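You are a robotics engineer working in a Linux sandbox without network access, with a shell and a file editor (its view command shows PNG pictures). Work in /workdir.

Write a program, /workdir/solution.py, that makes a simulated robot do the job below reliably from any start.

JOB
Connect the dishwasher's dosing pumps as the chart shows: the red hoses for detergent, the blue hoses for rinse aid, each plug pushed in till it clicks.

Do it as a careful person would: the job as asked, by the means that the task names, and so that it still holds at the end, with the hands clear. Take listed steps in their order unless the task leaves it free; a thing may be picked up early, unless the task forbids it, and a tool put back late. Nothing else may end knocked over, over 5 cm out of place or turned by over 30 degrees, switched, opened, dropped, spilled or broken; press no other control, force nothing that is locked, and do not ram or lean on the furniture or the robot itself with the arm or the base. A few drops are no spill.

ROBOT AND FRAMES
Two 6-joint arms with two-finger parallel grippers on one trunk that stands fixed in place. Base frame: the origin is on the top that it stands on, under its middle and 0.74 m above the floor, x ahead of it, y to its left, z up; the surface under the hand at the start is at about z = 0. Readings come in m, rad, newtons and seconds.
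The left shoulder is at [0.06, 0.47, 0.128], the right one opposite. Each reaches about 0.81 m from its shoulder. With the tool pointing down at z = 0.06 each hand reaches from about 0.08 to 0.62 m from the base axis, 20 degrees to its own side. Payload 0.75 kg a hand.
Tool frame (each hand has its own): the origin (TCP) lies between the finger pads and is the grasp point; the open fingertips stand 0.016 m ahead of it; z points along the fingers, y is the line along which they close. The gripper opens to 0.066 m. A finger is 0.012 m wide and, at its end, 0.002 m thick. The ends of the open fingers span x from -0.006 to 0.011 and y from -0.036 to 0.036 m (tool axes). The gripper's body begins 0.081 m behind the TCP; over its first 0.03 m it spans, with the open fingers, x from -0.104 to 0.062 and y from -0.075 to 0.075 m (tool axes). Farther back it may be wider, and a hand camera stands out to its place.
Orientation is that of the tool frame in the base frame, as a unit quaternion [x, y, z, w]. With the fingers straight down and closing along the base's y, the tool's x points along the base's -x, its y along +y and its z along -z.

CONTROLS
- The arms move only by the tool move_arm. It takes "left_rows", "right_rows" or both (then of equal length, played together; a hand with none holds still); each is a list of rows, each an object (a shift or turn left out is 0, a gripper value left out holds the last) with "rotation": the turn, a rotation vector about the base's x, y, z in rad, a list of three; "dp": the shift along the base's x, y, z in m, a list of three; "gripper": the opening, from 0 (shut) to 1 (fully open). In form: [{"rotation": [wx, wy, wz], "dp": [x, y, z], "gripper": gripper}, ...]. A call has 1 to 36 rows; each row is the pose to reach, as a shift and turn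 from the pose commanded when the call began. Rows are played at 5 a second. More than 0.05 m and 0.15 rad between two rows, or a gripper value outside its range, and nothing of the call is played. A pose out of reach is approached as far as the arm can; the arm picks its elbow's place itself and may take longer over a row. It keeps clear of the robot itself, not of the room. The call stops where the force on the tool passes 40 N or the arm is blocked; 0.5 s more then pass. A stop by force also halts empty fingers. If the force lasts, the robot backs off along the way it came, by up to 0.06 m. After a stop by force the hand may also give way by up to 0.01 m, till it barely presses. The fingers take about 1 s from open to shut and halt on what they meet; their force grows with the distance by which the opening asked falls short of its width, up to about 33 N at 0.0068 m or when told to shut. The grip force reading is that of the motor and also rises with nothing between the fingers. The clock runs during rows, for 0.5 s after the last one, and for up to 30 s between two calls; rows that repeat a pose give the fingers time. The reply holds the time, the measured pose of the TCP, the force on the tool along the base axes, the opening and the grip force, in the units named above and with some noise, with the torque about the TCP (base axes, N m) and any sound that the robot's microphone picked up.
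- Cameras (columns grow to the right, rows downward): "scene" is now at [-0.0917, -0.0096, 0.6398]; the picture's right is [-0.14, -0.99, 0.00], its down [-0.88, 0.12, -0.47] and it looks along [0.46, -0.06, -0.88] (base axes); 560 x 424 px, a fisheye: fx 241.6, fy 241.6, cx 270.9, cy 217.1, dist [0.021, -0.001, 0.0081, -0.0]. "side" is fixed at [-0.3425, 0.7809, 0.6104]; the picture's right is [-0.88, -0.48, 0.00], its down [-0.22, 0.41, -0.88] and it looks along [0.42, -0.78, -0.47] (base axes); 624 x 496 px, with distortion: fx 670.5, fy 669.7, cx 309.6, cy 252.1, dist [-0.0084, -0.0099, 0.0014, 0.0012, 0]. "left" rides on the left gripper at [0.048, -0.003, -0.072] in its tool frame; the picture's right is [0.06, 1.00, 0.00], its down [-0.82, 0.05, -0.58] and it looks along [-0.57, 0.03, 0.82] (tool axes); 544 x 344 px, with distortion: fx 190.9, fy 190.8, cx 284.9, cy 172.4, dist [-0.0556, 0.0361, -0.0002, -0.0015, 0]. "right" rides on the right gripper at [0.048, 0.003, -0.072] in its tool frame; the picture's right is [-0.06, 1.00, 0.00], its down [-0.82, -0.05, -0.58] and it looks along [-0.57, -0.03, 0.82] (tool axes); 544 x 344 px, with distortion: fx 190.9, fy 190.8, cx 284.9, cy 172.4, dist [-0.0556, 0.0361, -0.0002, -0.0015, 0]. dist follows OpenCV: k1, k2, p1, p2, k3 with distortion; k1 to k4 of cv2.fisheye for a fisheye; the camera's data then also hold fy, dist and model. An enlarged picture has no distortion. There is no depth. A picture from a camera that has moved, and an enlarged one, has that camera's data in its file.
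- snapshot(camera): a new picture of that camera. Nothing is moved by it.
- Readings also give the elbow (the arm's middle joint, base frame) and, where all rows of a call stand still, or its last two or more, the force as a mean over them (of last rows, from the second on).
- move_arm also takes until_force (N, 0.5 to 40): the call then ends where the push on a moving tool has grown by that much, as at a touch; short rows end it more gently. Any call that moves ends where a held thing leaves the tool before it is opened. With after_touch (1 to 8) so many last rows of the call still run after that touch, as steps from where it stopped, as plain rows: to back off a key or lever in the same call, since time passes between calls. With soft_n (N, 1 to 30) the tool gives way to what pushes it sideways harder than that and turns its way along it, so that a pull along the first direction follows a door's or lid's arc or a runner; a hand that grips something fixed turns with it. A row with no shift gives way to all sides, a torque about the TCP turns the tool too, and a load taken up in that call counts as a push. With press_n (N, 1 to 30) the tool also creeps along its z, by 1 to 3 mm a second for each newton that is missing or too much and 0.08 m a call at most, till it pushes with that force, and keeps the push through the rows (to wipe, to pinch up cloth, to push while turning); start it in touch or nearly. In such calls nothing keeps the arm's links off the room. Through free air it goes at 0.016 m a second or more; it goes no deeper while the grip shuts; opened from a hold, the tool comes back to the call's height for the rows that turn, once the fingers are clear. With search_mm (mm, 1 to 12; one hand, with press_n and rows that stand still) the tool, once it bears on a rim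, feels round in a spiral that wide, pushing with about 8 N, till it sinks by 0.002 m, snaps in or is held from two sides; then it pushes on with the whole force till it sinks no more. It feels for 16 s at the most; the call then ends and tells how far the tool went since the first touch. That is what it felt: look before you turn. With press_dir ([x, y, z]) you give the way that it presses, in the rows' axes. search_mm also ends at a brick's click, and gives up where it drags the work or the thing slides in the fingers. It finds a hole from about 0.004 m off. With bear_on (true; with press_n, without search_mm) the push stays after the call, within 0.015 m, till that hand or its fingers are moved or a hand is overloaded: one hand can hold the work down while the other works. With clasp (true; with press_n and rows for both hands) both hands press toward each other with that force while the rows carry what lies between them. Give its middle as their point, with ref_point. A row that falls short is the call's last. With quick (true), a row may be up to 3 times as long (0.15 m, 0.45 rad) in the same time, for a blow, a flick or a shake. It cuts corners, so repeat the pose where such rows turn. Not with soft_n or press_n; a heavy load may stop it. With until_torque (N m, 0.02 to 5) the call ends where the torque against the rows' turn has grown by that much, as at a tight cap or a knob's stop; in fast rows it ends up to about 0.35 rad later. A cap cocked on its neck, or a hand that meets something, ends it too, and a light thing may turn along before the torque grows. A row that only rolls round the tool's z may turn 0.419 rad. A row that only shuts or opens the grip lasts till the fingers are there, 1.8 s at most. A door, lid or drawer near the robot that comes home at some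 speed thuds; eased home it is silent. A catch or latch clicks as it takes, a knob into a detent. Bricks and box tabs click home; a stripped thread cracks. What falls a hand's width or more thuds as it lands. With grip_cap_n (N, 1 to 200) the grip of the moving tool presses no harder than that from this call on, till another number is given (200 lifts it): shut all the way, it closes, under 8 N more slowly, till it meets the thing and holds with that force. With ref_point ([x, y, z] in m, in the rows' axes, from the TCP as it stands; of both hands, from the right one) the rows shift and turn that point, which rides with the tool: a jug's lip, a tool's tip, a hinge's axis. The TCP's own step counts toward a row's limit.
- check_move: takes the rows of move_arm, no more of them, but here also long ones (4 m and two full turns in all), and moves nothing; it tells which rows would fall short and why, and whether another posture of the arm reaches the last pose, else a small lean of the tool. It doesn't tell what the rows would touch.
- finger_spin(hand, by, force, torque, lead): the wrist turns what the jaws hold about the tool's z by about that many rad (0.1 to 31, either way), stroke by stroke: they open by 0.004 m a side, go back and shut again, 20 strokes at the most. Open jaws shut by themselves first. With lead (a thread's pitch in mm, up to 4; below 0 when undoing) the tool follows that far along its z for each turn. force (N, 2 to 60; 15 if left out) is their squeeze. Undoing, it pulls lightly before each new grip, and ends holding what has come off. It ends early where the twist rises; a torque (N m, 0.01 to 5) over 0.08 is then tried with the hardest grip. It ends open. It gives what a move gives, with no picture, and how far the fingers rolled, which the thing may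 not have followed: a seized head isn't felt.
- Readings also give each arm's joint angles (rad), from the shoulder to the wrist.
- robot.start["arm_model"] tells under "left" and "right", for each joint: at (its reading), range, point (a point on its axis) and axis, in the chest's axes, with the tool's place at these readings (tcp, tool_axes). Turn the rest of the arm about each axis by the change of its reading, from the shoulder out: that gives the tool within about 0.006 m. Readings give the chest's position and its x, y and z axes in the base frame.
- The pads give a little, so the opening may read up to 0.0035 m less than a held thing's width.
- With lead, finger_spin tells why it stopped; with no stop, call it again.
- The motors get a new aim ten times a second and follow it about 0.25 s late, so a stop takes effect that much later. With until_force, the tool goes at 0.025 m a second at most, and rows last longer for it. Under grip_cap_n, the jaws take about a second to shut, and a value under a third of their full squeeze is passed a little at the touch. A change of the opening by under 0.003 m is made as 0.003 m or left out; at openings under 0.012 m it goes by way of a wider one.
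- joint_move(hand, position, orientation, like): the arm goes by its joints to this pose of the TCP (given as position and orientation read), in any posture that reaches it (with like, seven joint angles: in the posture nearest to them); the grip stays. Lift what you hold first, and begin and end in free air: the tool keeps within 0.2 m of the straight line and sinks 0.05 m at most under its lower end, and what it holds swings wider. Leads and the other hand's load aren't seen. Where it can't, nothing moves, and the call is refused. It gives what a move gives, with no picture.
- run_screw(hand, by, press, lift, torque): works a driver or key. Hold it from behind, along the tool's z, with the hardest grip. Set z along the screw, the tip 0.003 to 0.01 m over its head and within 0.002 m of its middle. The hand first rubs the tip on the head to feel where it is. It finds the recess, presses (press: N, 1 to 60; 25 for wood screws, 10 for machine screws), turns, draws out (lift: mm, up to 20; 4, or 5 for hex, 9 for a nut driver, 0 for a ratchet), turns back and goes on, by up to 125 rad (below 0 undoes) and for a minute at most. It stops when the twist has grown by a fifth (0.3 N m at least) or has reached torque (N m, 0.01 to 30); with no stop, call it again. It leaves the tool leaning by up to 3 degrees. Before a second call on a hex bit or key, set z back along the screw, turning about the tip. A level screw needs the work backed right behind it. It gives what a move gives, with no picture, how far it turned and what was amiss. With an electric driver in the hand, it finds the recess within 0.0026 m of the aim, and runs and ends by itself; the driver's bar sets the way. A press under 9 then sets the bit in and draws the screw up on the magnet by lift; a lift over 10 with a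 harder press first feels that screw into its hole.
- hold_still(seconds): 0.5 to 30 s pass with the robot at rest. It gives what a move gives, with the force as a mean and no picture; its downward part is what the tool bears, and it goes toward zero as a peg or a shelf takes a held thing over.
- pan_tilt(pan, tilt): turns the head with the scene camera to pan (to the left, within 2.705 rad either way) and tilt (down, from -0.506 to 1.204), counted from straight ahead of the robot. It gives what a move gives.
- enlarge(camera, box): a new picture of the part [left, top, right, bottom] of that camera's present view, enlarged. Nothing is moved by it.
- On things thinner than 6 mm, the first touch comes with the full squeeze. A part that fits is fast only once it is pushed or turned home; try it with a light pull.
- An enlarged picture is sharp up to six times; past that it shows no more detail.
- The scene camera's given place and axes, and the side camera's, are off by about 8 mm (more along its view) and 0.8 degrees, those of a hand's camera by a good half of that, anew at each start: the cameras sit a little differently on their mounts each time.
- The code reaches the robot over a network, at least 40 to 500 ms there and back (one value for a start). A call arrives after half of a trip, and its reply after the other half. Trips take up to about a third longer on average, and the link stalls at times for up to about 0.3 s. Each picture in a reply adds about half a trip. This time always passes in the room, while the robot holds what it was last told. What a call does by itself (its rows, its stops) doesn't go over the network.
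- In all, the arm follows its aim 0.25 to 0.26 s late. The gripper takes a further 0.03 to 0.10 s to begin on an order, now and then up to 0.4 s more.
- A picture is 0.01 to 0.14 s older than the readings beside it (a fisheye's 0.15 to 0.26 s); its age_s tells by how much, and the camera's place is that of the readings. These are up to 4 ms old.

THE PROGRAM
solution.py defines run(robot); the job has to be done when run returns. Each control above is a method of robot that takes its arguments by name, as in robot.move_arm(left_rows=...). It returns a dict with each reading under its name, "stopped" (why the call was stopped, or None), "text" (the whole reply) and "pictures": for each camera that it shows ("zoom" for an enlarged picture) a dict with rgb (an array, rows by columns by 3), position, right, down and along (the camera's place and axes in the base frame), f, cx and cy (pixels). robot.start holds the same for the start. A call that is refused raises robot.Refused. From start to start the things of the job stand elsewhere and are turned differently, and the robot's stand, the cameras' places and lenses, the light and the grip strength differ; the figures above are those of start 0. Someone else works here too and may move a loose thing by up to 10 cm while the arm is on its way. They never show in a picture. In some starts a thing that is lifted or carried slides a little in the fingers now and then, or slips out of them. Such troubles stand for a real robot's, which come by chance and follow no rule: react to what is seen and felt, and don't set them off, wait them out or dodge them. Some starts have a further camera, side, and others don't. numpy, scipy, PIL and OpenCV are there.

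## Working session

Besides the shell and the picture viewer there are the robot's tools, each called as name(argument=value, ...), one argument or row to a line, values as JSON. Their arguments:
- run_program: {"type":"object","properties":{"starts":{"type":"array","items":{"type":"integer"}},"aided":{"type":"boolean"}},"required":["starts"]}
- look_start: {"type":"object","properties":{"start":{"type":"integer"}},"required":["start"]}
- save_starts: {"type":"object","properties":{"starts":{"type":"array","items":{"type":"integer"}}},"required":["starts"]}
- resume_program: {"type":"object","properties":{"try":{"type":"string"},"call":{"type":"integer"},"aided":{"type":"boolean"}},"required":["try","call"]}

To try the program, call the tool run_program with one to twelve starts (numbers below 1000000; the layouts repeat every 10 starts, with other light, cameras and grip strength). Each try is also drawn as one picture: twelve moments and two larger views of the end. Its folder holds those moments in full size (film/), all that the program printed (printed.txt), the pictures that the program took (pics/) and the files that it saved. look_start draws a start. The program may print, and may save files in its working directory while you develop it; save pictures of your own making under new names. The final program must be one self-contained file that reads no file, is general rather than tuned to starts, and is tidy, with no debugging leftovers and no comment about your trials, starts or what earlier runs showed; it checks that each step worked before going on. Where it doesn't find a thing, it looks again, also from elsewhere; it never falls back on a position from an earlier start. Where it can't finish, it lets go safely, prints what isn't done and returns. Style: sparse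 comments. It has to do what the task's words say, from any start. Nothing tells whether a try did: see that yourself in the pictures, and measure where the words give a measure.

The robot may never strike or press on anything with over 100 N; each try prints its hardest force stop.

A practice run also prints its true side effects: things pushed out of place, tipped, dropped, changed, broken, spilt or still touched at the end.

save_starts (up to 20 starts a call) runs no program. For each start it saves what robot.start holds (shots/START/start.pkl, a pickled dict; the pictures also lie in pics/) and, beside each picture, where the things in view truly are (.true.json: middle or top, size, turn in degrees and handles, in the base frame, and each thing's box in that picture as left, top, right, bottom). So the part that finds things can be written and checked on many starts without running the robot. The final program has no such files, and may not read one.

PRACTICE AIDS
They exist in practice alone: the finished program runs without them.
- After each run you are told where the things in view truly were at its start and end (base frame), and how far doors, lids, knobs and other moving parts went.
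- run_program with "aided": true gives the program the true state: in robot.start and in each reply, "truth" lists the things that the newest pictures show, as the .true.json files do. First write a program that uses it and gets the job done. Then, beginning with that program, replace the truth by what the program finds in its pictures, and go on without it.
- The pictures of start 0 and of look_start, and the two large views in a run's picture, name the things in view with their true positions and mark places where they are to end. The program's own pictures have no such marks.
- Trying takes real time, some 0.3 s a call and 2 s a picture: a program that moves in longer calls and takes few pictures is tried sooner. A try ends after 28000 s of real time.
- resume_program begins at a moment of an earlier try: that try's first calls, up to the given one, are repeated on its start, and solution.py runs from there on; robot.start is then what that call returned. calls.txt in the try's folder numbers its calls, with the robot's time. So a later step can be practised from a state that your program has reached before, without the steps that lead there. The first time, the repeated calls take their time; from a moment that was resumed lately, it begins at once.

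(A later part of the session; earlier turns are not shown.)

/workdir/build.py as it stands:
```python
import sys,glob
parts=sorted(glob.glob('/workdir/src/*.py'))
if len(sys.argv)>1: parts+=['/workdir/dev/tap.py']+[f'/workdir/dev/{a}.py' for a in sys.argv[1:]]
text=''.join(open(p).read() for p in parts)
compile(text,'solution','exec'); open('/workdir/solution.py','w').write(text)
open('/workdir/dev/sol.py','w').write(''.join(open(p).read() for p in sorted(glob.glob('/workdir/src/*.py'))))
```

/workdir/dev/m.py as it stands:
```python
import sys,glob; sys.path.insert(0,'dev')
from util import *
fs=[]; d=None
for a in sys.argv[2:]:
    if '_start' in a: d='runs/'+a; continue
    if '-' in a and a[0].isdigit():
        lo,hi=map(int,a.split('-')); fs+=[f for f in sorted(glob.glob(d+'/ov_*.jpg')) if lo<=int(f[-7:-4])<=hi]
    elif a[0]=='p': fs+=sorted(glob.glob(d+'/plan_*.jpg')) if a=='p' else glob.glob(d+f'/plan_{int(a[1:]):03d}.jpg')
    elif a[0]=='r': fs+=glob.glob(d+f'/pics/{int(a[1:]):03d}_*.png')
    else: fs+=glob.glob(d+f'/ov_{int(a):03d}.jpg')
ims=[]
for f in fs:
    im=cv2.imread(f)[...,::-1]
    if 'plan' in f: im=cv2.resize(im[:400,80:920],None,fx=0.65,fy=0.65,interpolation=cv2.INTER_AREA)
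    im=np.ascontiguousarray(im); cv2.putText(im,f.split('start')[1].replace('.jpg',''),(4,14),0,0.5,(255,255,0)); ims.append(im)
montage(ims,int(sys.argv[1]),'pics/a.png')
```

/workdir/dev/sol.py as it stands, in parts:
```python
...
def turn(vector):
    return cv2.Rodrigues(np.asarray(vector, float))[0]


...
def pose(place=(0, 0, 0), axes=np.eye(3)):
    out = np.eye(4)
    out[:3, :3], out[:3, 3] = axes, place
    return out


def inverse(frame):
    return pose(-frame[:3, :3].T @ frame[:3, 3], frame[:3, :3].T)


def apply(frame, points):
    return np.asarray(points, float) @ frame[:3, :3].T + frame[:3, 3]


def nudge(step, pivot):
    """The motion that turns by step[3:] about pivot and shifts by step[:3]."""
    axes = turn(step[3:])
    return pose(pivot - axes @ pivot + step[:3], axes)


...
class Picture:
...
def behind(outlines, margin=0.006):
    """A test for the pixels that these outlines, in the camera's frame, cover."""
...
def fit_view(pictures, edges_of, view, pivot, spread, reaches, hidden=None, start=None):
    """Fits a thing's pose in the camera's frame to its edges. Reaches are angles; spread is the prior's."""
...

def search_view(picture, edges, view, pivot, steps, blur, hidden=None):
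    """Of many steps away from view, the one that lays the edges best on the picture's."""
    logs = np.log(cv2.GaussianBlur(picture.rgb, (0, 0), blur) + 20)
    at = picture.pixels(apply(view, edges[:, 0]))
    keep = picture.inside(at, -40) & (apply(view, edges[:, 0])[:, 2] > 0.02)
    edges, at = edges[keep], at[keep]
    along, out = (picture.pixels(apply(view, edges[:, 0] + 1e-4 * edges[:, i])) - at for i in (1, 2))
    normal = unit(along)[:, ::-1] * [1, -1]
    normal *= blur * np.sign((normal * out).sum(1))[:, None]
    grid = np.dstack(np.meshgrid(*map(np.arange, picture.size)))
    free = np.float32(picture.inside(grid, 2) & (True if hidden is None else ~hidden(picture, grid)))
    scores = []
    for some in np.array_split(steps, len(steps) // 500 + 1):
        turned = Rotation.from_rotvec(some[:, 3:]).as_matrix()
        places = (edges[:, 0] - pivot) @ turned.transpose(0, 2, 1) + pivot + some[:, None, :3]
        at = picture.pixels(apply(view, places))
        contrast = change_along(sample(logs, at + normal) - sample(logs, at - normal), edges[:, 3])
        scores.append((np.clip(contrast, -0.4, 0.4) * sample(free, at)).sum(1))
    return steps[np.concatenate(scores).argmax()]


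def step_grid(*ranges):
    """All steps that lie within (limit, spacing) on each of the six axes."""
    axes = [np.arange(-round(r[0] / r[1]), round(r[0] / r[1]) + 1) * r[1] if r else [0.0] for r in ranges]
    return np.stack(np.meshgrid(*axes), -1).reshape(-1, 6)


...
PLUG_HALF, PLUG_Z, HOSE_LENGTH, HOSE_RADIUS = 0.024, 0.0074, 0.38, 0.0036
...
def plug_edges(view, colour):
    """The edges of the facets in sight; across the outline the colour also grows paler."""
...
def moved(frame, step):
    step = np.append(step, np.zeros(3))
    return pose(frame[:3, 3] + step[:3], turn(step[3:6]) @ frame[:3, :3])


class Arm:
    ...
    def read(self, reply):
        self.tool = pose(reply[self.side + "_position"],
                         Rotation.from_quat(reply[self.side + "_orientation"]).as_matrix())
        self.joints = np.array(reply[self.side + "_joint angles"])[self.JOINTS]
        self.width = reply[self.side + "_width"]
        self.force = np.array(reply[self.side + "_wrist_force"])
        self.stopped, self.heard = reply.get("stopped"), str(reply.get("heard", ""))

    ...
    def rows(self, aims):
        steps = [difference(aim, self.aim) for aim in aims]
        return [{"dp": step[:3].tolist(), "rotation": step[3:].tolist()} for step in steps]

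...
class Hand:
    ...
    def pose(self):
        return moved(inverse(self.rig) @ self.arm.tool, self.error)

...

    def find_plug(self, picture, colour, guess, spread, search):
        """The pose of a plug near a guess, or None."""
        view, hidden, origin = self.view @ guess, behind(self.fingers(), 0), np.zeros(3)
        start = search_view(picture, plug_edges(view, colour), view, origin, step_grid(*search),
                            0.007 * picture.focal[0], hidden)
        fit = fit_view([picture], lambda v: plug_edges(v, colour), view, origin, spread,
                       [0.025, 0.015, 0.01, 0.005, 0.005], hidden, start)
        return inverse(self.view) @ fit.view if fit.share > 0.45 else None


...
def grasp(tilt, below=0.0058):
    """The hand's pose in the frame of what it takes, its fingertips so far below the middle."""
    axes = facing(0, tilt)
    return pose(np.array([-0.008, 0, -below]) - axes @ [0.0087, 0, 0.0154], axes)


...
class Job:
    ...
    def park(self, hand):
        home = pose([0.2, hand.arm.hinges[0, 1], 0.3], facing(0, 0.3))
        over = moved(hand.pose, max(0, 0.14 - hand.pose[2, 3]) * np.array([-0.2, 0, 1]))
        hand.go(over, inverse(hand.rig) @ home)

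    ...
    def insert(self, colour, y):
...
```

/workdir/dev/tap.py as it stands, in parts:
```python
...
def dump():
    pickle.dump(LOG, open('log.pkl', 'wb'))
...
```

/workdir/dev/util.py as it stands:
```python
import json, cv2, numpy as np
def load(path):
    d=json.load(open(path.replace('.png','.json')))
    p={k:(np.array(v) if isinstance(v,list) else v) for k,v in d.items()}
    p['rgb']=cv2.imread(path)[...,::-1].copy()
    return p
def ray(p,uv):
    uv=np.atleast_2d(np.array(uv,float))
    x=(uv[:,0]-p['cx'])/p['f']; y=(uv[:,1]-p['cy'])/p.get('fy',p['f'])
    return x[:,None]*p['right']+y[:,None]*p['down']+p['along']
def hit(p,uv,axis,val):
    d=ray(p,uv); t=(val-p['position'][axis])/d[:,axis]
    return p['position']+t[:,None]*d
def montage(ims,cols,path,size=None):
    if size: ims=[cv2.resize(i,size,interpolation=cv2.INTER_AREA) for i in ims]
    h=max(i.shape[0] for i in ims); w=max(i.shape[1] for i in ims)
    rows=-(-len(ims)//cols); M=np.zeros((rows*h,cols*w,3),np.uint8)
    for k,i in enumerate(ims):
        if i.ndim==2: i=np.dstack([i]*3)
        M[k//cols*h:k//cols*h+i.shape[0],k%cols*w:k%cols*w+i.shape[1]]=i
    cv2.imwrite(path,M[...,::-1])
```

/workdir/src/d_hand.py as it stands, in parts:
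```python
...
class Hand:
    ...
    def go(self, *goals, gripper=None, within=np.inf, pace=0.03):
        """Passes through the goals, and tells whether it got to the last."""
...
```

```bash
cd /workdir && tail -n 30 dev/k1.py dev/k2.py dev/k3.py | cut -c1-220; ls runs | head -40; for r in 016 017 018; do head -c 2500 runs/${r}_start0/printed.txt; echo; done
```

```text
==> dev/k1.py <==
import sys,pickle; sys.path.insert(0,'dev')
from base import *
for s in (0,13,27):
    l=pickle.load(open(f'runs/007_start{s}/log.pkl','rb'))
    st=pickle.load(open(f'shots/{s%20}/start.pkl','rb')) if s<20 else None
    if st is None: continue
    for h in ('left','right'):
        C=Chain(st,h); L=[x for x in l if x[0]==h]
        # F = first three of J^-T Kp e  -> regress
        A=[];b=[]
        for key in set(x[1] for x in L):
            LL=[x for x in L if x[1]==key]
            a=np.array([np.linalg.inv(C.fk(x[3])[2].T)[:3]*(x[2]-x[3]) for x in LL]); f=np.array([x[5] for x in LL])
            A.append((a-a.mean(0)).reshape(-1,6)); b.append((f-f.mean(0)).ravel())
            e=np.array([x[2]-x[3] for x in LL])*1000
            print(s,h,key,'mid',((e.max(0)+e.min(0))/2).round(1),'half',((e.max(0)-e.min(0))/2).round(1))
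        A=np.concatenate(A); b=np.concatenate(b); k=np.linalg.lstsq(A,b,rcond=None)[0]; print('Kp',k,(A@k-b).std(),b.std())
print(st['arm_model']['left'])

==> dev/k2.py <==
import sys,pickle; sys.path.insert(0,'dev')
from sol import *
from scipy.optimize import least_squares
np.set_printoptions(precision=1,suppress=True,linewidth=200)
L=pickle.load(open(sys.argv[1]+'/log.pkl','rb'))
class R: pass
r=R(); r.start=L[0][2]
for side in ('left','right'):
    A=Arm(r,side); D=[]
    for n,kw,rep in L[1:]:
        if side+'_rows' not in kw: continue
        rows=kw[side+'_rows']; q0=A.joints; t0=A.tool; l0=A.lead()
        A.aim=moved(A.aim,np.r_[rows[-1]['dp'],rows[-1]['rotation']]); cmd=A.lead(); A.read(rep); Jm=A.jacobian(A.joints)
        D.append(dict(l0=l0,cmd=cmd,l1=A.lead(),dq=np.linalg.solve(Jm,difference(A.tool,t0)),dq2=A.joints-q0,W=np.r_[rep[side+'_wrist_force'],rep[side+'_torque']],J=Jm,p=A.tool[:3,3],n=len(rows),q=A.joints))
    G=[D[3:19],D[21:37],D[39:55]]
    for name,M in (('full',lambda J:np.linalg.inv(J.T)[:3]),('pinv',lambda J:np.linalg.pinv(J[:3].T))):
        a=[np.array([M(d['J'])*d['l1'] for d in g]) for g in G]; f=[np.array([d['W'][:3] for d in g]) for g in G]
        a=np.concatenate([(x-x.mean(0)).reshape(-1,6) for x in a]); b=np.concatenate([(x-x.mean(0)).ravel() for x in f])
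        k=np.linalg.lstsq(a,b,rcond=None)[0]; print(side,name,k,(a@k-b).std().round(2),b.std().round(2))
    for g in G:
        l=np.array([d['l1'] for d in g])*1000; dq=np.array([d['dq'] for d in g])*1000
        print(' half',np.array([(np.median(l[dq[:,j]>2,j])-np.median(l[dq[:,j]<-2,j]))/2 for j in range(6)]),'mid',np.median(l,0),'meanF',np.mean([d['W'] for d in g],0))
    if side=='left':
      for d in G[0]+G[1]:
        print('l0',d['l0']*1000,'cmd',d['cmd']*1000,'dq',d['dq']*1000,'l1',d['l1']*1000)

==> dev/k3.py <==
import sys,pickle; sys.path.insert(0,'dev')
from sol import *
np.set_printoptions(precision=2,suppress=True,linewidth=200)
def table(run,side):
    L=pickle.load(open(run+'/log.pkl','rb'))
    class R: pass
    r=R(); r.start=L[0][2]; A=Arm(r,side); D=[]; ep=0
    for n,kw,rep in L[1:]:
        if side+'_rows' not in kw: continue
        rows=kw[side+'_rows']
        A.aim=moved(A.aim,np.r_[rows[-1]['dp'],rows[-1]['rotation']]); A.read(rep); Jm=A.jacobian(A.joints)
        if rep['stopped']: A.aim=A.tool; ep+=1; continue
        D.append(dict(l1=A.lead(),W=np.r_[rep[side+'_wrist_force'],rep[side+'_torque']],J=Jm,p=A.tool[:3,3],ep=ep,tool=A.tool,q=A.joints))
    return D
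if __name__=='__main__':
  D=[d for d in table(sys.argv[1],'left') if d['p'][0]>0.245 and d['p'][2]<0.06 and d['ep']==0]
  for d in D[-12:]: print(d['l1']*1000,d['W'],d['J'][:3].T@d['W'][:3])
  print(D[-1]['J'])
  a=np.array([np.linalg.inv(d['J'].T)[:3]*d['l1'] for d in D]); f=np.array([d['W'][:3] for d in D])
  a=(a-a.mean(0)).reshape(-1,6); b=(f-f.mean(0)).ravel(); k=np.linalg.lstsq(a,b,rcond=None)[0]; print(k,(a@k-b).std(),b.std())
  l=np.array([d['l1'] for d in D]); tau=np.array([d['J'][:3].T@d['W'][:3] for d in D])
  print([np.polyfit(l[:,j],tau[:,j],1)[0].round() for j in range(6)])
002_start0
003_start0
003_start1
003_start2
003_start3
003_start4
003_start5
003_start6
003_start7
003_start8
003_start9
004_start0
005_start0
006_start0
007_start0
007_start13
007_start27
008_start0
009_start0
009_start13
009_start17
009_start26
009_start35
009_start8
010_start0
011_start0
012_start0
013_start0
014_start20
014_start21
014_start22
014_start23
014_start24
014_start25
014_start28
014_start29
014_start36
014_start37
015_start0
015_start1
{'stopped': None, 'text': "left hand would fall short: row 1, 2, 3, 4, 5, 6 (row 1: the arm would meet the robot's body; short by 0.012 m and 0.017 rad; no clear posture reaches the last pose from here; it does with the tool turned by [0.122, 0.227, 0.07] rad about the base axes)", 'left hand would fall short': "row 1, 2, 3, 4, 5, 6 (row 1: the arm would meet the robot's body; short by 0.012 m and 0.017 rad; no clear posture reaches the last pose from here; it does with the tool turned by [0.122, 0.227, 0.07] rad about the base axes)"}
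{'stopped': None, 'text': "left hand would fall short: row 1 (row 1: the arm would meet the robot's body; short by 0.012 m and 0.017 rad; no clear posture reaches the last pose from here; it does with the tool turned by [0.122, 0.227, 0.07] rad about the base axes)", 'left hand would fall short': "row 1 (row 1: the arm would meet the robot's body; short by 0.012 m and 0.017 rad; no clear posture reaches the last pose from here; it does with the tool turned by [0.122, 0.227, 0.07] rad about the base axes)"}
{'at': [0.87162, 0.11292, 0.0, 1.29591, -0.00017, 1.74411, 0.87022], 'range': [[-3.05433, 3.05433], [-1.81514, 1.22173], [0.0, 0.0], [0.03491, 3.10669], [-3.05433, 3.05433], [-1.8326, 2.19911], [-3.05433, 3.05433]], 'point': [[0.06, 0.47, -0.048], [0.06, 0.47, 0.0], [0.06, 0.47, 0.0], [0.1198, 0.3988, 0.2914], [0.2469, 0.2478, 0.3237], [0.3104, 0.1722, 0.3398], [0.3096, 0.1731, 0.2351]], 'axis': [[0.0, 0.0, -1.0], [0.7654, 0.6436, 0.0], [0.0, 0.0, 0.0], [0.7654, 0.6436, 0.0], [-0.6352, 0.7554, -0.1613], [0.7654, 0.6436, 0.0001], [0.0071, -0.0087, 0.9999]], 'slides': [False, False, False, False, False, False, False], 'tcp': [0.309, 0.174, 0.1401], 'tool_axes': [[-1.0, 0.0005, 0.0064], [0.0006, 1.0, 0.0087], [-0.0064, 0.0087, -0.9999]]}

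{'left hand would fall short: row 2, 9, 10', 'left hand would fall short: row 15, 16, ', 'left hand would fall short: row 7, 8, 9,', 'left hand would fall short: row 25, 26 (', 'left hand would fall short: row 5, 6, 7,', 'every row is in reach', 'left hand would fall short: row 8, 9, 10', 'left hand would fall short: row 14, 15, ', 'left hand would fall short: row 9, 10, 1', 'left hand would fall short: row 1, 2, 22', 'left hand would fall short: row 23, 24, ', 'left hand would fall short: row 1, 2, 24', 'left hand would fall short: row 2, 3, 4,', 'left hand would fall short: row 21, 22, ', 'left hand would fall short: row 12, 13, ', 'left hand would fall short: row 10, 11, ', 'left hand would fall short: row 22, 23, ', 'left hand would fall short: row 1, 26 (r', 'left hand would fall short: row 13, 14, ', 'left hand would fall short: row 6, 7, 8,', 'left hand would fall short: row 26 (row ', 'left hand would fall short: row 20, 21, ', 'left hand would fall short: row 19, 20, ', 'left hand would fall short: row 11, 12, ', 'left hand would fall short: row 17, 18, ', 'left hand would fall short: row 2, 3 (ro', 'left hand would fall short: row 1, 21, 2', 'left hand would fall short: row 18, 19, ', 'left hand would fall short: row 16, 17, ', 'left hand would fall short: row 1, 2, 23', 'left hand would fall short: row 24, 25, ', 'left hand would fall short: row 1, 2, 3,', 'left hand would fall short: row 1, 22, 2', 'left hand would fall short: row 1, 2, 25', 'left hand would fall short: row 2, 5, 6,', 'left hand would fall short: row 25 (row ', 'left hand would fall short: row 2, 3, 5,'}
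```

```bash
cd /workdir && cat > dev/p3.py <<'E'
import re
def run(robot):
    J=Job(robot); h=J.hands['red']; h.rig=np.eye(4); J.park(h); out={}
    S=np.array([0.06,0.47,0])
    for bearing in (-15,-35,-55,-75):
        for yaw in (-30,0,20,40,60,80):
            for tilt,roll in ((0,0),(15,0),(25,0),(31,0),(35,0),(45,0),(33,10),(33,-10)):
                u=turn(np.radians(bearing)*Z)@X
                at=lambda r:pose(S+r*u+PLUG_Z*Z,turn(np.radians(yaw)*Z)@turn(np.radians(roll)*X))@grasp(np.radians(tilt))
                rs=np.arange(0.26,0.10,-0.005)
                goals=[moved(at(0.26),0.1*Z)]+[at(r) for r in rs]
                t=robot.check_move(left_rows=h.arm.rows(goals))['text']
                m=re.search(r'short: row ([\d, ]+)',t)
                bad=[int(x) for x in m[1].replace(',',' ').split()] if m else []
                out[bearing,yaw,tilt,roll]=(round(1000*rs[max(0,bad[0]-2)]) if bad else 100, t)
    pickle.dump(out,open('reach.pkl','wb'))
E
python3 build.py p3
```

```text
(no output)
```

run_program(
  starts=[0],
)

```text
start 0: the program ran to its end; ended at 22 s after 193 calls; force stops 0; side effects: none; picture: runs/021_start0/film.png
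truly, at the start (base frame, m): red hose middle [0.1, 0.283, 0.004]; red hose plug middle [0.201, 0.345, 0.007], turned -76.0 degrees; red hose plug middle [0.219, 0.275, 0.007], turned -76.0 degrees; red hose middle [0.081, 0.16, 0.004]; red hose plug middle [0.199, 0.17, 0.007], turned -103.0 degrees; red hose plug middle [0.183, 0.1, 0.007], turned -103.0 degrees; blue hose middle [0.122, -0.278, 0.004]; blue hose plug middle [0.24, -0.293, 0.007], turned -115.0 degrees; blue hose plug middle [0.209, -0.359, 0.007], turned -115.0 degrees; blue hose middle [0.134, 0.043, 0.004]; blue hose plug middle [0.25, 0.07, 0.007], turned -94.0 degrees; blue hose plug middle [0.244, -0.001, 0.007], turned -94.0 degrees
truly, at the end (base frame, m): red hose middle [0.1, 0.283, 0.004]; red hose plug middle [0.201, 0.345, 0.007], turned -76.0 degrees; red hose plug middle [0.219, 0.275, 0.007], turned -76.0 degrees; red hose middle [0.081, 0.16, 0.004]; red hose plug middle [0.199, 0.17, 0.007], turned -103.0 degrees; red hose plug middle [0.183, 0.1, 0.007], turned -103.0 degrees; blue hose middle [0.122, -0.278, 0.004]; blue hose plug middle [0.24, -0.293, 0.007], turned -115.0 degrees; blue hose plug middle [0.209, -0.359, 0.007], turned -115.0 degrees; blue hose middle [0.134, 0.043, 0.004]; blue hose plug middle [0.25, 0.07, 0.007], turned -94.0 degrees; blue hose plug middle [0.244, -0.001, 0.007], turned -94.0 degrees
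```

```bash
cd /workdir && python3 - <<'E'
import pickle,re,collections
o=pickle.load(open('runs/021_start0/reach.pkl','rb'))
TR=((0,0),(15,0),(25,0),(31,0),(35,0),(45,0),(33,10),(33,-10))
print('       ',TR)
for b in (-15,-35,-55,-75):
    for y in (-30,0,20,40,60,80):
        print(b,y,[o[b,y,t,r][0] for t,r in TR])
print(collections.Counter(re.search(r'row \d+: (.*?);',v[1])[1] for v in o.values() if 'short' in v[1]))
E
```

```text
        ((0, 0), (15, 0), (25, 0), (31, 0), (35, 0), (45, 0), (33, 10), (33, -10))
-15 -30 [145, 180, 200, 205, 210, 220, 215, 205]
-15 0 [140, 185, 210, 215, 215, 230, 215, 220]
-15 20 [155, 175, 185, 195, 200, 225, 185, 215]
-15 40 [170, 185, 200, 205, 210, 225, 185, 225]
-15 60 [175, 180, 195, 195, 195, 195, 170, 210]
-15 80 [170, 170, 170, 170, 170, 165, 160, 190]
-35 -30 [135, 190, 215, 220, 260, 230, 220, 220]
-35 0 [160, 180, 190, 205, 210, 235, 195, 220]
-35 20 [175, 185, 200, 210, 215, 220, 185, 230]
-35 40 [180, 180, 190, 190, 190, 190, 170, 210]
-35 60 [175, 175, 170, 170, 170, 165, 160, 185]
-35 80 [180, 170, 160, 155, 150, 145, 145, 160]
-55 -30 [155, 175, 185, 195, 205, 225, 190, 215]
-55 0 [175, 185, 200, 205, 205, 210, 180, 220]
-55 20 [170, 170, 175, 180, 180, 180, 165, 200]
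-55 40 [175, 170, 165, 160, 160, 155, 150, 175]
-55 60 [175, 160, 145, 140, 140, 130, 135, 145]
-55 80 [160, 135, 130, 125, 120, 115, 120, 160]
-75 -30 [165, 175, 190, 195, 200, 220, 180, 215]
-75 0 [165, 170, 190, 190, 190, 190, 170, 205]
-75 20 [165, 160, 165, 165, 160, 165, 150, 185]
-75 40 [160, 155, 155, 150, 150, 140, 140, 155]
-75 60 [160, 150, 140, 135, 130, 125, 125, 160]
-75 80 [150, 130, 120, 115, 115, 110, 115, 260]
Counter({"the arm would meet the robot's body": 188, 'joint 6 at its end (1 is at the shoulder)': 3, "the arm can't take that pose from this posture": 1})
```

```bash
cd /workdir && ls runs/020_start0/film | head -20; python3 - <<'E'
import cv2,glob,numpy as np
a=cv2.imread('start0/pics/000_side.png'); print(a.shape)
fs=sorted(glob.glob('runs/020_start0/film/*.png')); print([cv2.imread(f).shape for f in fs[:3]])
E
```

```text
00_0s.png
01_37s.png
02_60s.png
03_100s.png
04_124s.png
05_177s.png
06_222s.png
07_308s.png
08_388s.png
09_532s.png
10_625s.png
11_708s.png
(496, 624, 3)
[(400, 640, 3), (400, 640, 3), (400, 640, 3)]
```

View /workdir/runs/020_start0/film.png

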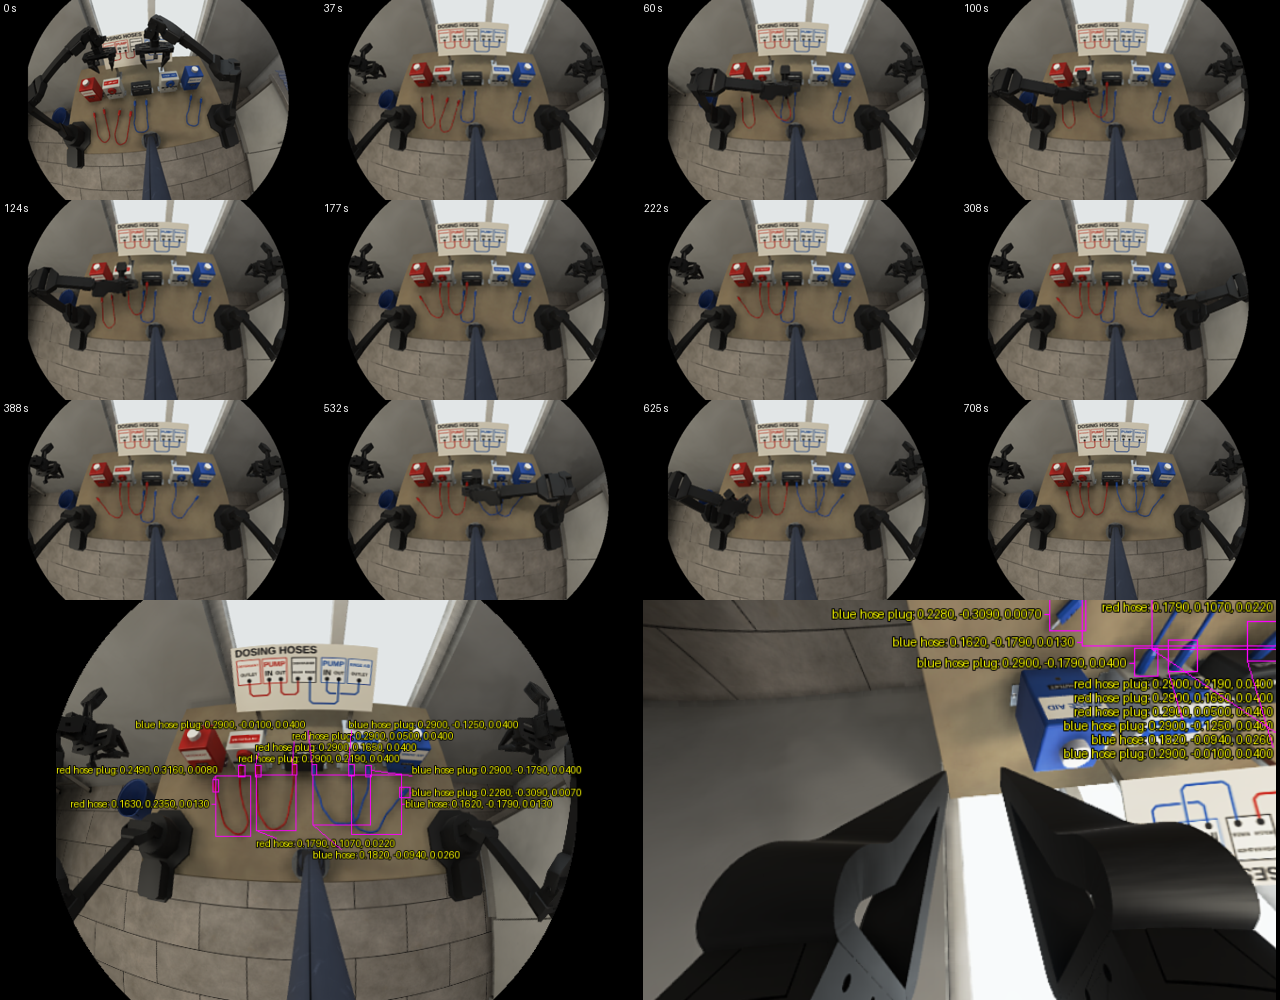

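```bash
cd /workdir && python3 - <<'E'
import pickle,numpy as np
L=pickle.load(open('runs/020_start5/log.pkl','rb'))
for i in list(range(106,116))+list(range(118,125)):
    n,kw,r=L[i]
    if 'truth' not in r: continue
    T=[t for t in r['truth'] if t['name']=='red hose plug' and t['centre'][1]>0.24]
    print(i,n,len(kw.get('left_rows',[])),r.get('left_position'),r.get('left_width'),[(t['centre'],t['yaw']+90) for t in T])
E
python3 dev/m.py 3 020_start5 p106 p116 p126 p136
```

```text
106 enlarge 0 None None [([0.254, 0.319, 0.008], 21.0)]
107 check_move 5 None None [([0.254, 0.319, 0.008], 21.0)]
108 move_arm 14 [0.21, 0.294, 0.0509] 0.0298 [([0.254, 0.319, 0.008], 21.0)]
109 move_arm 2 [0.2115, 0.2905, 0.0217] 0.0298 [([0.254, 0.319, 0.008], 21.0)]
110 move_arm 2 [0.2118, 0.291, 0.021] 0.0048 [([0.254, 0.318, 0.008], 20.0)]
111 move_arm 9 [0.1797, 0.2799, 0.0242] 0.0048 [([0.227, 0.29, 0.01], -2.0)]
112 move_arm 2 [0.1794, 0.2795, 0.0238] 0.0248 [([0.252, 0.331, 0.008], 26.0)]
113 move_arm 4 [0.166, 0.2803, 0.0538] 0.0248 [([0.252, 0.331, 0.008], 26.0)]
114 move_arm 13 [0.179, 0.4563, 0.3058] 0.0248 [([0.252, 0.331, 0.008], 26.0)]
115 enlarge 0 None None [([0.252, 0.331, 0.008], 26.0)]
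118 move_arm 14 [0.2081, 0.3021, 0.0505] 0.0298 [([0.252, 0.331, 0.008], 26.0)]
119 move_arm 2 [0.2074, 0.3004, 0.0228] 0.0298 [([0.252, 0.331, 0.008], 26.0)]
120 move_arm 2 [0.2071, 0.3005, 0.0223] 0.0048 [([0.251, 0.334, 0.008], 26.0)]
121 move_arm 10 [0.1819, 0.2935, 0.0239] 0.0048 [([0.234, 0.302, 0.008], -3.0)]
122 move_arm 2 [0.1818, 0.2933, 0.0238] 0.0248 [([0.24, 0.343, 0.008], 32.0)]
123 move_arm 4 [0.1684, 0.295, 0.0555] 0.0248 [([0.24, 0.343, 0.008], 32.0)]
124 move_arm 13 [0.1794, 0.4548, 0.3053] 0.0248 [([0.24, 0.343, 0.008], 32.0)]
```

View /workdir/pics/a.png

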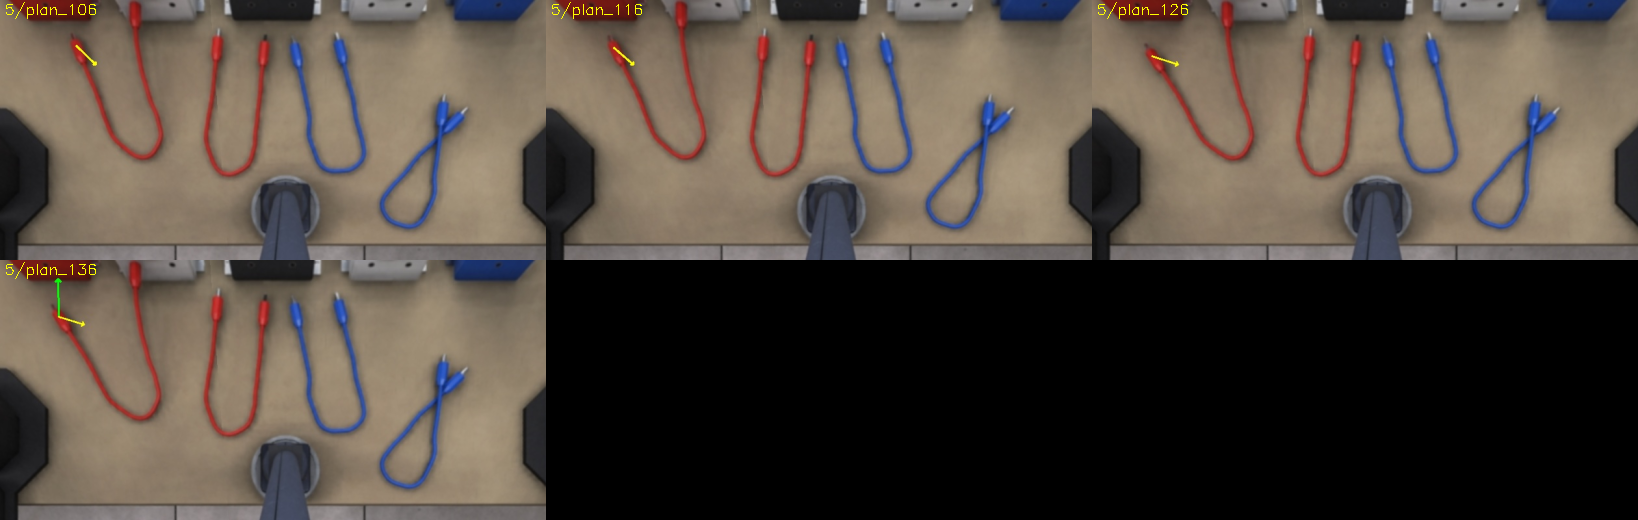

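```bash
cd /workdir && python3 - <<'E'
def sub(p,a,b):
    s=open(p).read(); assert s.count(a)==1,(p,a,s.count(a)); open(p,'w').write(s.replace(a,b))
sub('src/a_vis.py','def search_view(picture, edges, view, pivot, steps, blur, hidden=None):','def search_view(picture, edges, view, pivot, steps, blur, hidden=None, most=0.4):')
sub('src/a_vis.py','np.clip(contrast, -0.4, 0.4)','np.clip(contrast, -most, most)')
s=open('src/d_hand.py').read()
i=s.index('    def find_plug(')
s=s[:i]+'''    def find_plug(self, colour, guess, *searches):
        """The pose of a plug near a guess, or None; the searches are tried in turn."""
        view, origin = self.view @ guess, np.zeros(3)
        picture = self.shoot(guess[:3, 3], 0.45 if self.held is None else 0.3)
        hidden = behind(self.fingers(), 0) if self.held is None else None
        for search in searches:
            spread = np.maximum([limits[0] / 2 if limits else 0 for limits in search], [0.003] * 3 + [0.05] * 3)
            start = search_view(picture, plug_edges(view, colour)[::2], view, origin, step_grid(*search),
                                0.0045 * picture.focal[0], hidden, 0.1)
            fit = fit_view([picture], lambda v: plug_edges(v, colour), view, origin, spread,
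                           [0.025, 0.025, 0.015, 0.015, 0.01, 0.005, 0.005], hidden, start)
            if fit.share > 0.52 and fit.count > 80:
                return inverse(self.view) @ fit.view
        return None
'''
open('src/d_hand.py','w').write(s)
E
python3 build.py dbg; cat > dev/q6.py <<'E'
import sys,pickle,time; sys.path.insert(0,'dev')
from q3 import *
import sol
R=pickle.load(open('dev/q3.pkl','rb'))
class H(Hand):
    def __init__(s,d): s.d=d; s.held=d['held']; s.pic=Picture(load(d['file']))
    view=property(lambda s:s.d['view'])
    def shoot(s,*a): return s.pic
    def fingers(s): return s.d['fingers']
LY=[(0.016,0.002),(0.016,0.002),0,0,0,(0.15,0.05)]
LW=[(0.016,0.002),(0.016,0.002),0,0,(0.24,0.08),(0.3,0.06)]
HN=[(0.004,0.001),(0.001,0.001),(0.002,0.001),0,(0.08,0.04),0]
HW=[(0.012,0.0015),(0.001,0.001),(0.005,0.001),0,(0.3,0.06),0]
_f=sol.fit_view; LAST={}
def fv(*a,**k): LAST['f']=_f(*a,**k); return LAST['f']
sol.fit_view=fv
rng=np.random.default_rng(1)
for name,held,amp,S in (('held',1,[.002,.0003,.001,.03,.04,.02],(HN,HW)),('heldwide',1,[.009,.0004,.003,.03,.22,.02],(HN,HW)),('lying',0,[.012,.012,.003,.06,.05,.15],(LY,LW)),('lyingwide',0,[.008,.012,.007,.2,.2,.28],(LY,LW))):
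    out=[]; t=time.time()
    for d in [d for d in R if (d['held'] is not None)==held][::2]:
        st=rng.uniform(-1,1,6)*amp
        o=H(d).find_plug(d['colour'],d['new']@nudge(st,np.zeros(3)),*S)
        out.append((99 if o is None else np.linalg.norm(apply(o,.024*X)-apply(d['new'],.024*X))*1000,LAST['f'].share,LAST['f'].count))
    out=np.array(out); ok=out[:,0]<0.7; print(name,ok.sum(),len(ok),out[ok,1:].min(0),out[~ok].T,(time.time()-t)/len(ok))
E
python3 dev/q6.py
```

```text
held 76 77 [  0.57 193.02] [[ 99.  ]
 [  0.32]
 [103.86]] 0.08514000223828601
heldwide 74 77 [  0.57 192.3 ] [[ 99.     2.23  99.  ]
 [  0.29   0.56   0.29]
 [ 91.8  178.    91.98]] 0.11866710402748802
lying 68 68 [  0.68 235.55] [] 0.10565167665481567
lyingwide 65 68 [  0.68 235.49] [[  1.4    1.95   3.24]
 [  0.54   0.56   0.56]
 [184.97 175.54 176.56]] 0.1586988883859971
```

```bash
cd /workdir && python3 - <<'E'
s=open('src/d_hand.py').read()
i=s.index('    def find_plug(')
s=s[:i]+'''    def find_plug(self, colour, guess, searches):
        """The pose of a plug near a guess, or None; the searches are tried in turn."""
        view, origin, fits = self.view @ guess, np.zeros(3), []
        picture = self.shoot(guess[:3, 3], 0.45 if self.held is None else 0.3)
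        hidden = behind(self.fingers(), 0) if self.held is None else None
        for search in searches:
            spread = np.maximum([limits[0] / 2 if limits else 0 for limits in search], [0.003] * 3 + [0.05] * 3)
            start = search_view(picture, plug_edges(view, colour)[::2], view, origin, step_grid(*search),
                                0.0045 * picture.focal[0], hidden, 0.1)
            fits.append(fit_view([picture], lambda v: plug_edges(v, colour), view, origin, spread,
                                 [0.025, 0.025, 0.015, 0.015, 0.01, 0.005, 0.005], hidden, start))
            if fits[-1].share > 0.7:
                break
        fit = max(fits, key=lambda fit: fit.count)
        return inverse(self.view) @ fit.view if fit.share > 0.5 and fit.count > 100 else None
'''
open('src/d_hand.py','w').write(s)
E
python3 build.py dbg; sed -i 's/,\*S)/,S)/; s/(HN,HW)/([0]*6,HN,HW)/g' dev/q6.py; python3 dev/q6.py
cat > dev/p4.py <<'E'
def run(robot):
    J=Job(robot); h=J.hands['red']; h.rig=np.eye(4); J.park(h)
    at=lambda r:pose([0.06+r*0.82,0.47-r*0.57,0.05])@grasp(0.6)
    h.go(at(0.27),within=0.002); print(h.pose[:3,3]*1000,h.arm.sag*1000)
    u=at(0.17)[:3,3]-at(0.27)[:3,3]
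    r=robot.move_arm(left_rows=[{'dp':(u*k/5).tolist()} for k in (1,2,3,4,5,5)]); print(r['text'][:500], r['stopped'],r.keys())
    r=robot.move_arm(left_rows=[{'dp':(-u*k/5).tolist()} for k in (1,2,3,4,5,5)]); print(r['text'][:200])
E
python3 build.py p4
```

```text
held 77 77 [ 0.29 92.02] [] 0.13886688591597915
heldwide 75 77 [ 0.28 88.95] [[99.   99.  ]
 [ 0.29  0.29]
 [91.8  91.98]] 0.19093505128637536
lying 68 68 [  0.68 235.58] [] 0.1109694943708532
lyingwide 67 68 [  0.68 235.54] [[ 3.24]
 [ 0.29]
 [94.23]] 0.18890121053246892
```

run_program(
  starts=[0],
)

```text
start 0: the program ran to its end; ended at 11 s after 5 calls; force stops 0; side effects: none; picture: runs/022_start0/film.png
truly, at the start (base frame, m): red hose middle [0.1, 0.283, 0.004]; red hose plug middle [0.201, 0.345, 0.007], turned -76.0 degrees; red hose plug middle [0.219, 0.275, 0.007], turned -76.0 degrees; red hose middle [0.081, 0.16, 0.004]; red hose plug middle [0.199, 0.17, 0.007], turned -103.0 degrees; red hose plug middle [0.183, 0.1, 0.007], turned -103.0 degrees; blue hose middle [0.122, -0.278, 0.004]; blue hose plug middle [0.24, -0.293, 0.007], turned -115.0 degrees; blue hose plug middle [0.209, -0.359, 0.007], turned -115.0 degrees; blue hose middle [0.134, 0.043, 0.004]; blue hose plug middle [0.25, 0.07, 0.007], turned -94.0 degrees; blue hose plug middle [0.244, -0.001, 0.007], turned -94.0 degrees
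truly, at the end (base frame, m): red hose middle [0.1, 0.283, 0.004]; red hose plug middle [0.201, 0.345, 0.007], turned -76.0 degrees; red hose plug middle [0.219, 0.275, 0.007], turned -76.0 degrees; red hose middle [0.081, 0.16, 0.004]; red hose plug middle [0.199, 0.17, 0.007], turned -103.0 degrees; red hose plug middle [0.183, 0.1, 0.007], turned -103.0 degrees; blue hose middle [0.122, -0.278, 0.004]; blue hose plug middle [0.24, -0.293, 0.007], turned -115.0 degrees; blue hose plug middle [0.209, -0.359, 0.007], turned -115.0 degrees; blue hose middle [0.134, 0.043, 0.004]; blue hose plug middle [0.25, 0.07, 0.007], turned -94.0 degrees; blue hose plug middle [0.244, -0.001, 0.007], turned -94.0 degrees
[272.7 315.9  62.3] [ 1.3 -1.5 -3.6  5.7  5.   3.1]
t: 8.7
left_position: [0.2003, 0.3644, 0.0676]
left_orientation: [0.003, 0.953, -0.011, 0.302]
left_wrist_force: [7.1, -9.9, -2.2]
left_torque: [-0.31, 0.03, -0.33]
left_width: 0.0661
left_finger_force: 0.0
left_joint angles: [1.326, -0.689, 0.0, 2.848, -0.752, 0.944, 1.763]
left_elbow: [0.025, 0.611, 0.3968]
left hand out of reach, approached as far as the arm can: row 5 (row 5: the arm would meet the robot's body; short by 0.012 m and 0.0 rad)
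right_position: [0.2854, -0.0548, 0.277]
right_ori None dict_keys(['stopped', 'text', 't', 'left_position', 'left_orientation', 'left_wrist_force', 'left_torque', 'left_width', 'left_finger_force', 'left_joint angles', 'left_elbow', 'left hand out of reach, approached as far as the arm can', 'right_position', 'right_orientation', 'right_wrist_force', 'right_torque', 'right_width', 'right_finger_force', 'right_joint angles', 'right_elbow', "left joints allow a turn about the tool's z of", 'chest position', 'chest axes', 'head pan, tilt', 'pictures'])
t: 10.5
left_position: [0.2785, 0.3112, 0.0645]
left_orientation: [0.0, 0.954, -0.008, 0.3]
left_wrist_force: [-7.1, 7.2, 1.1]
left_torque: [0.28, 0.06, 0.36]
left_width: 0.0661
left_finger_force: 0.0
```

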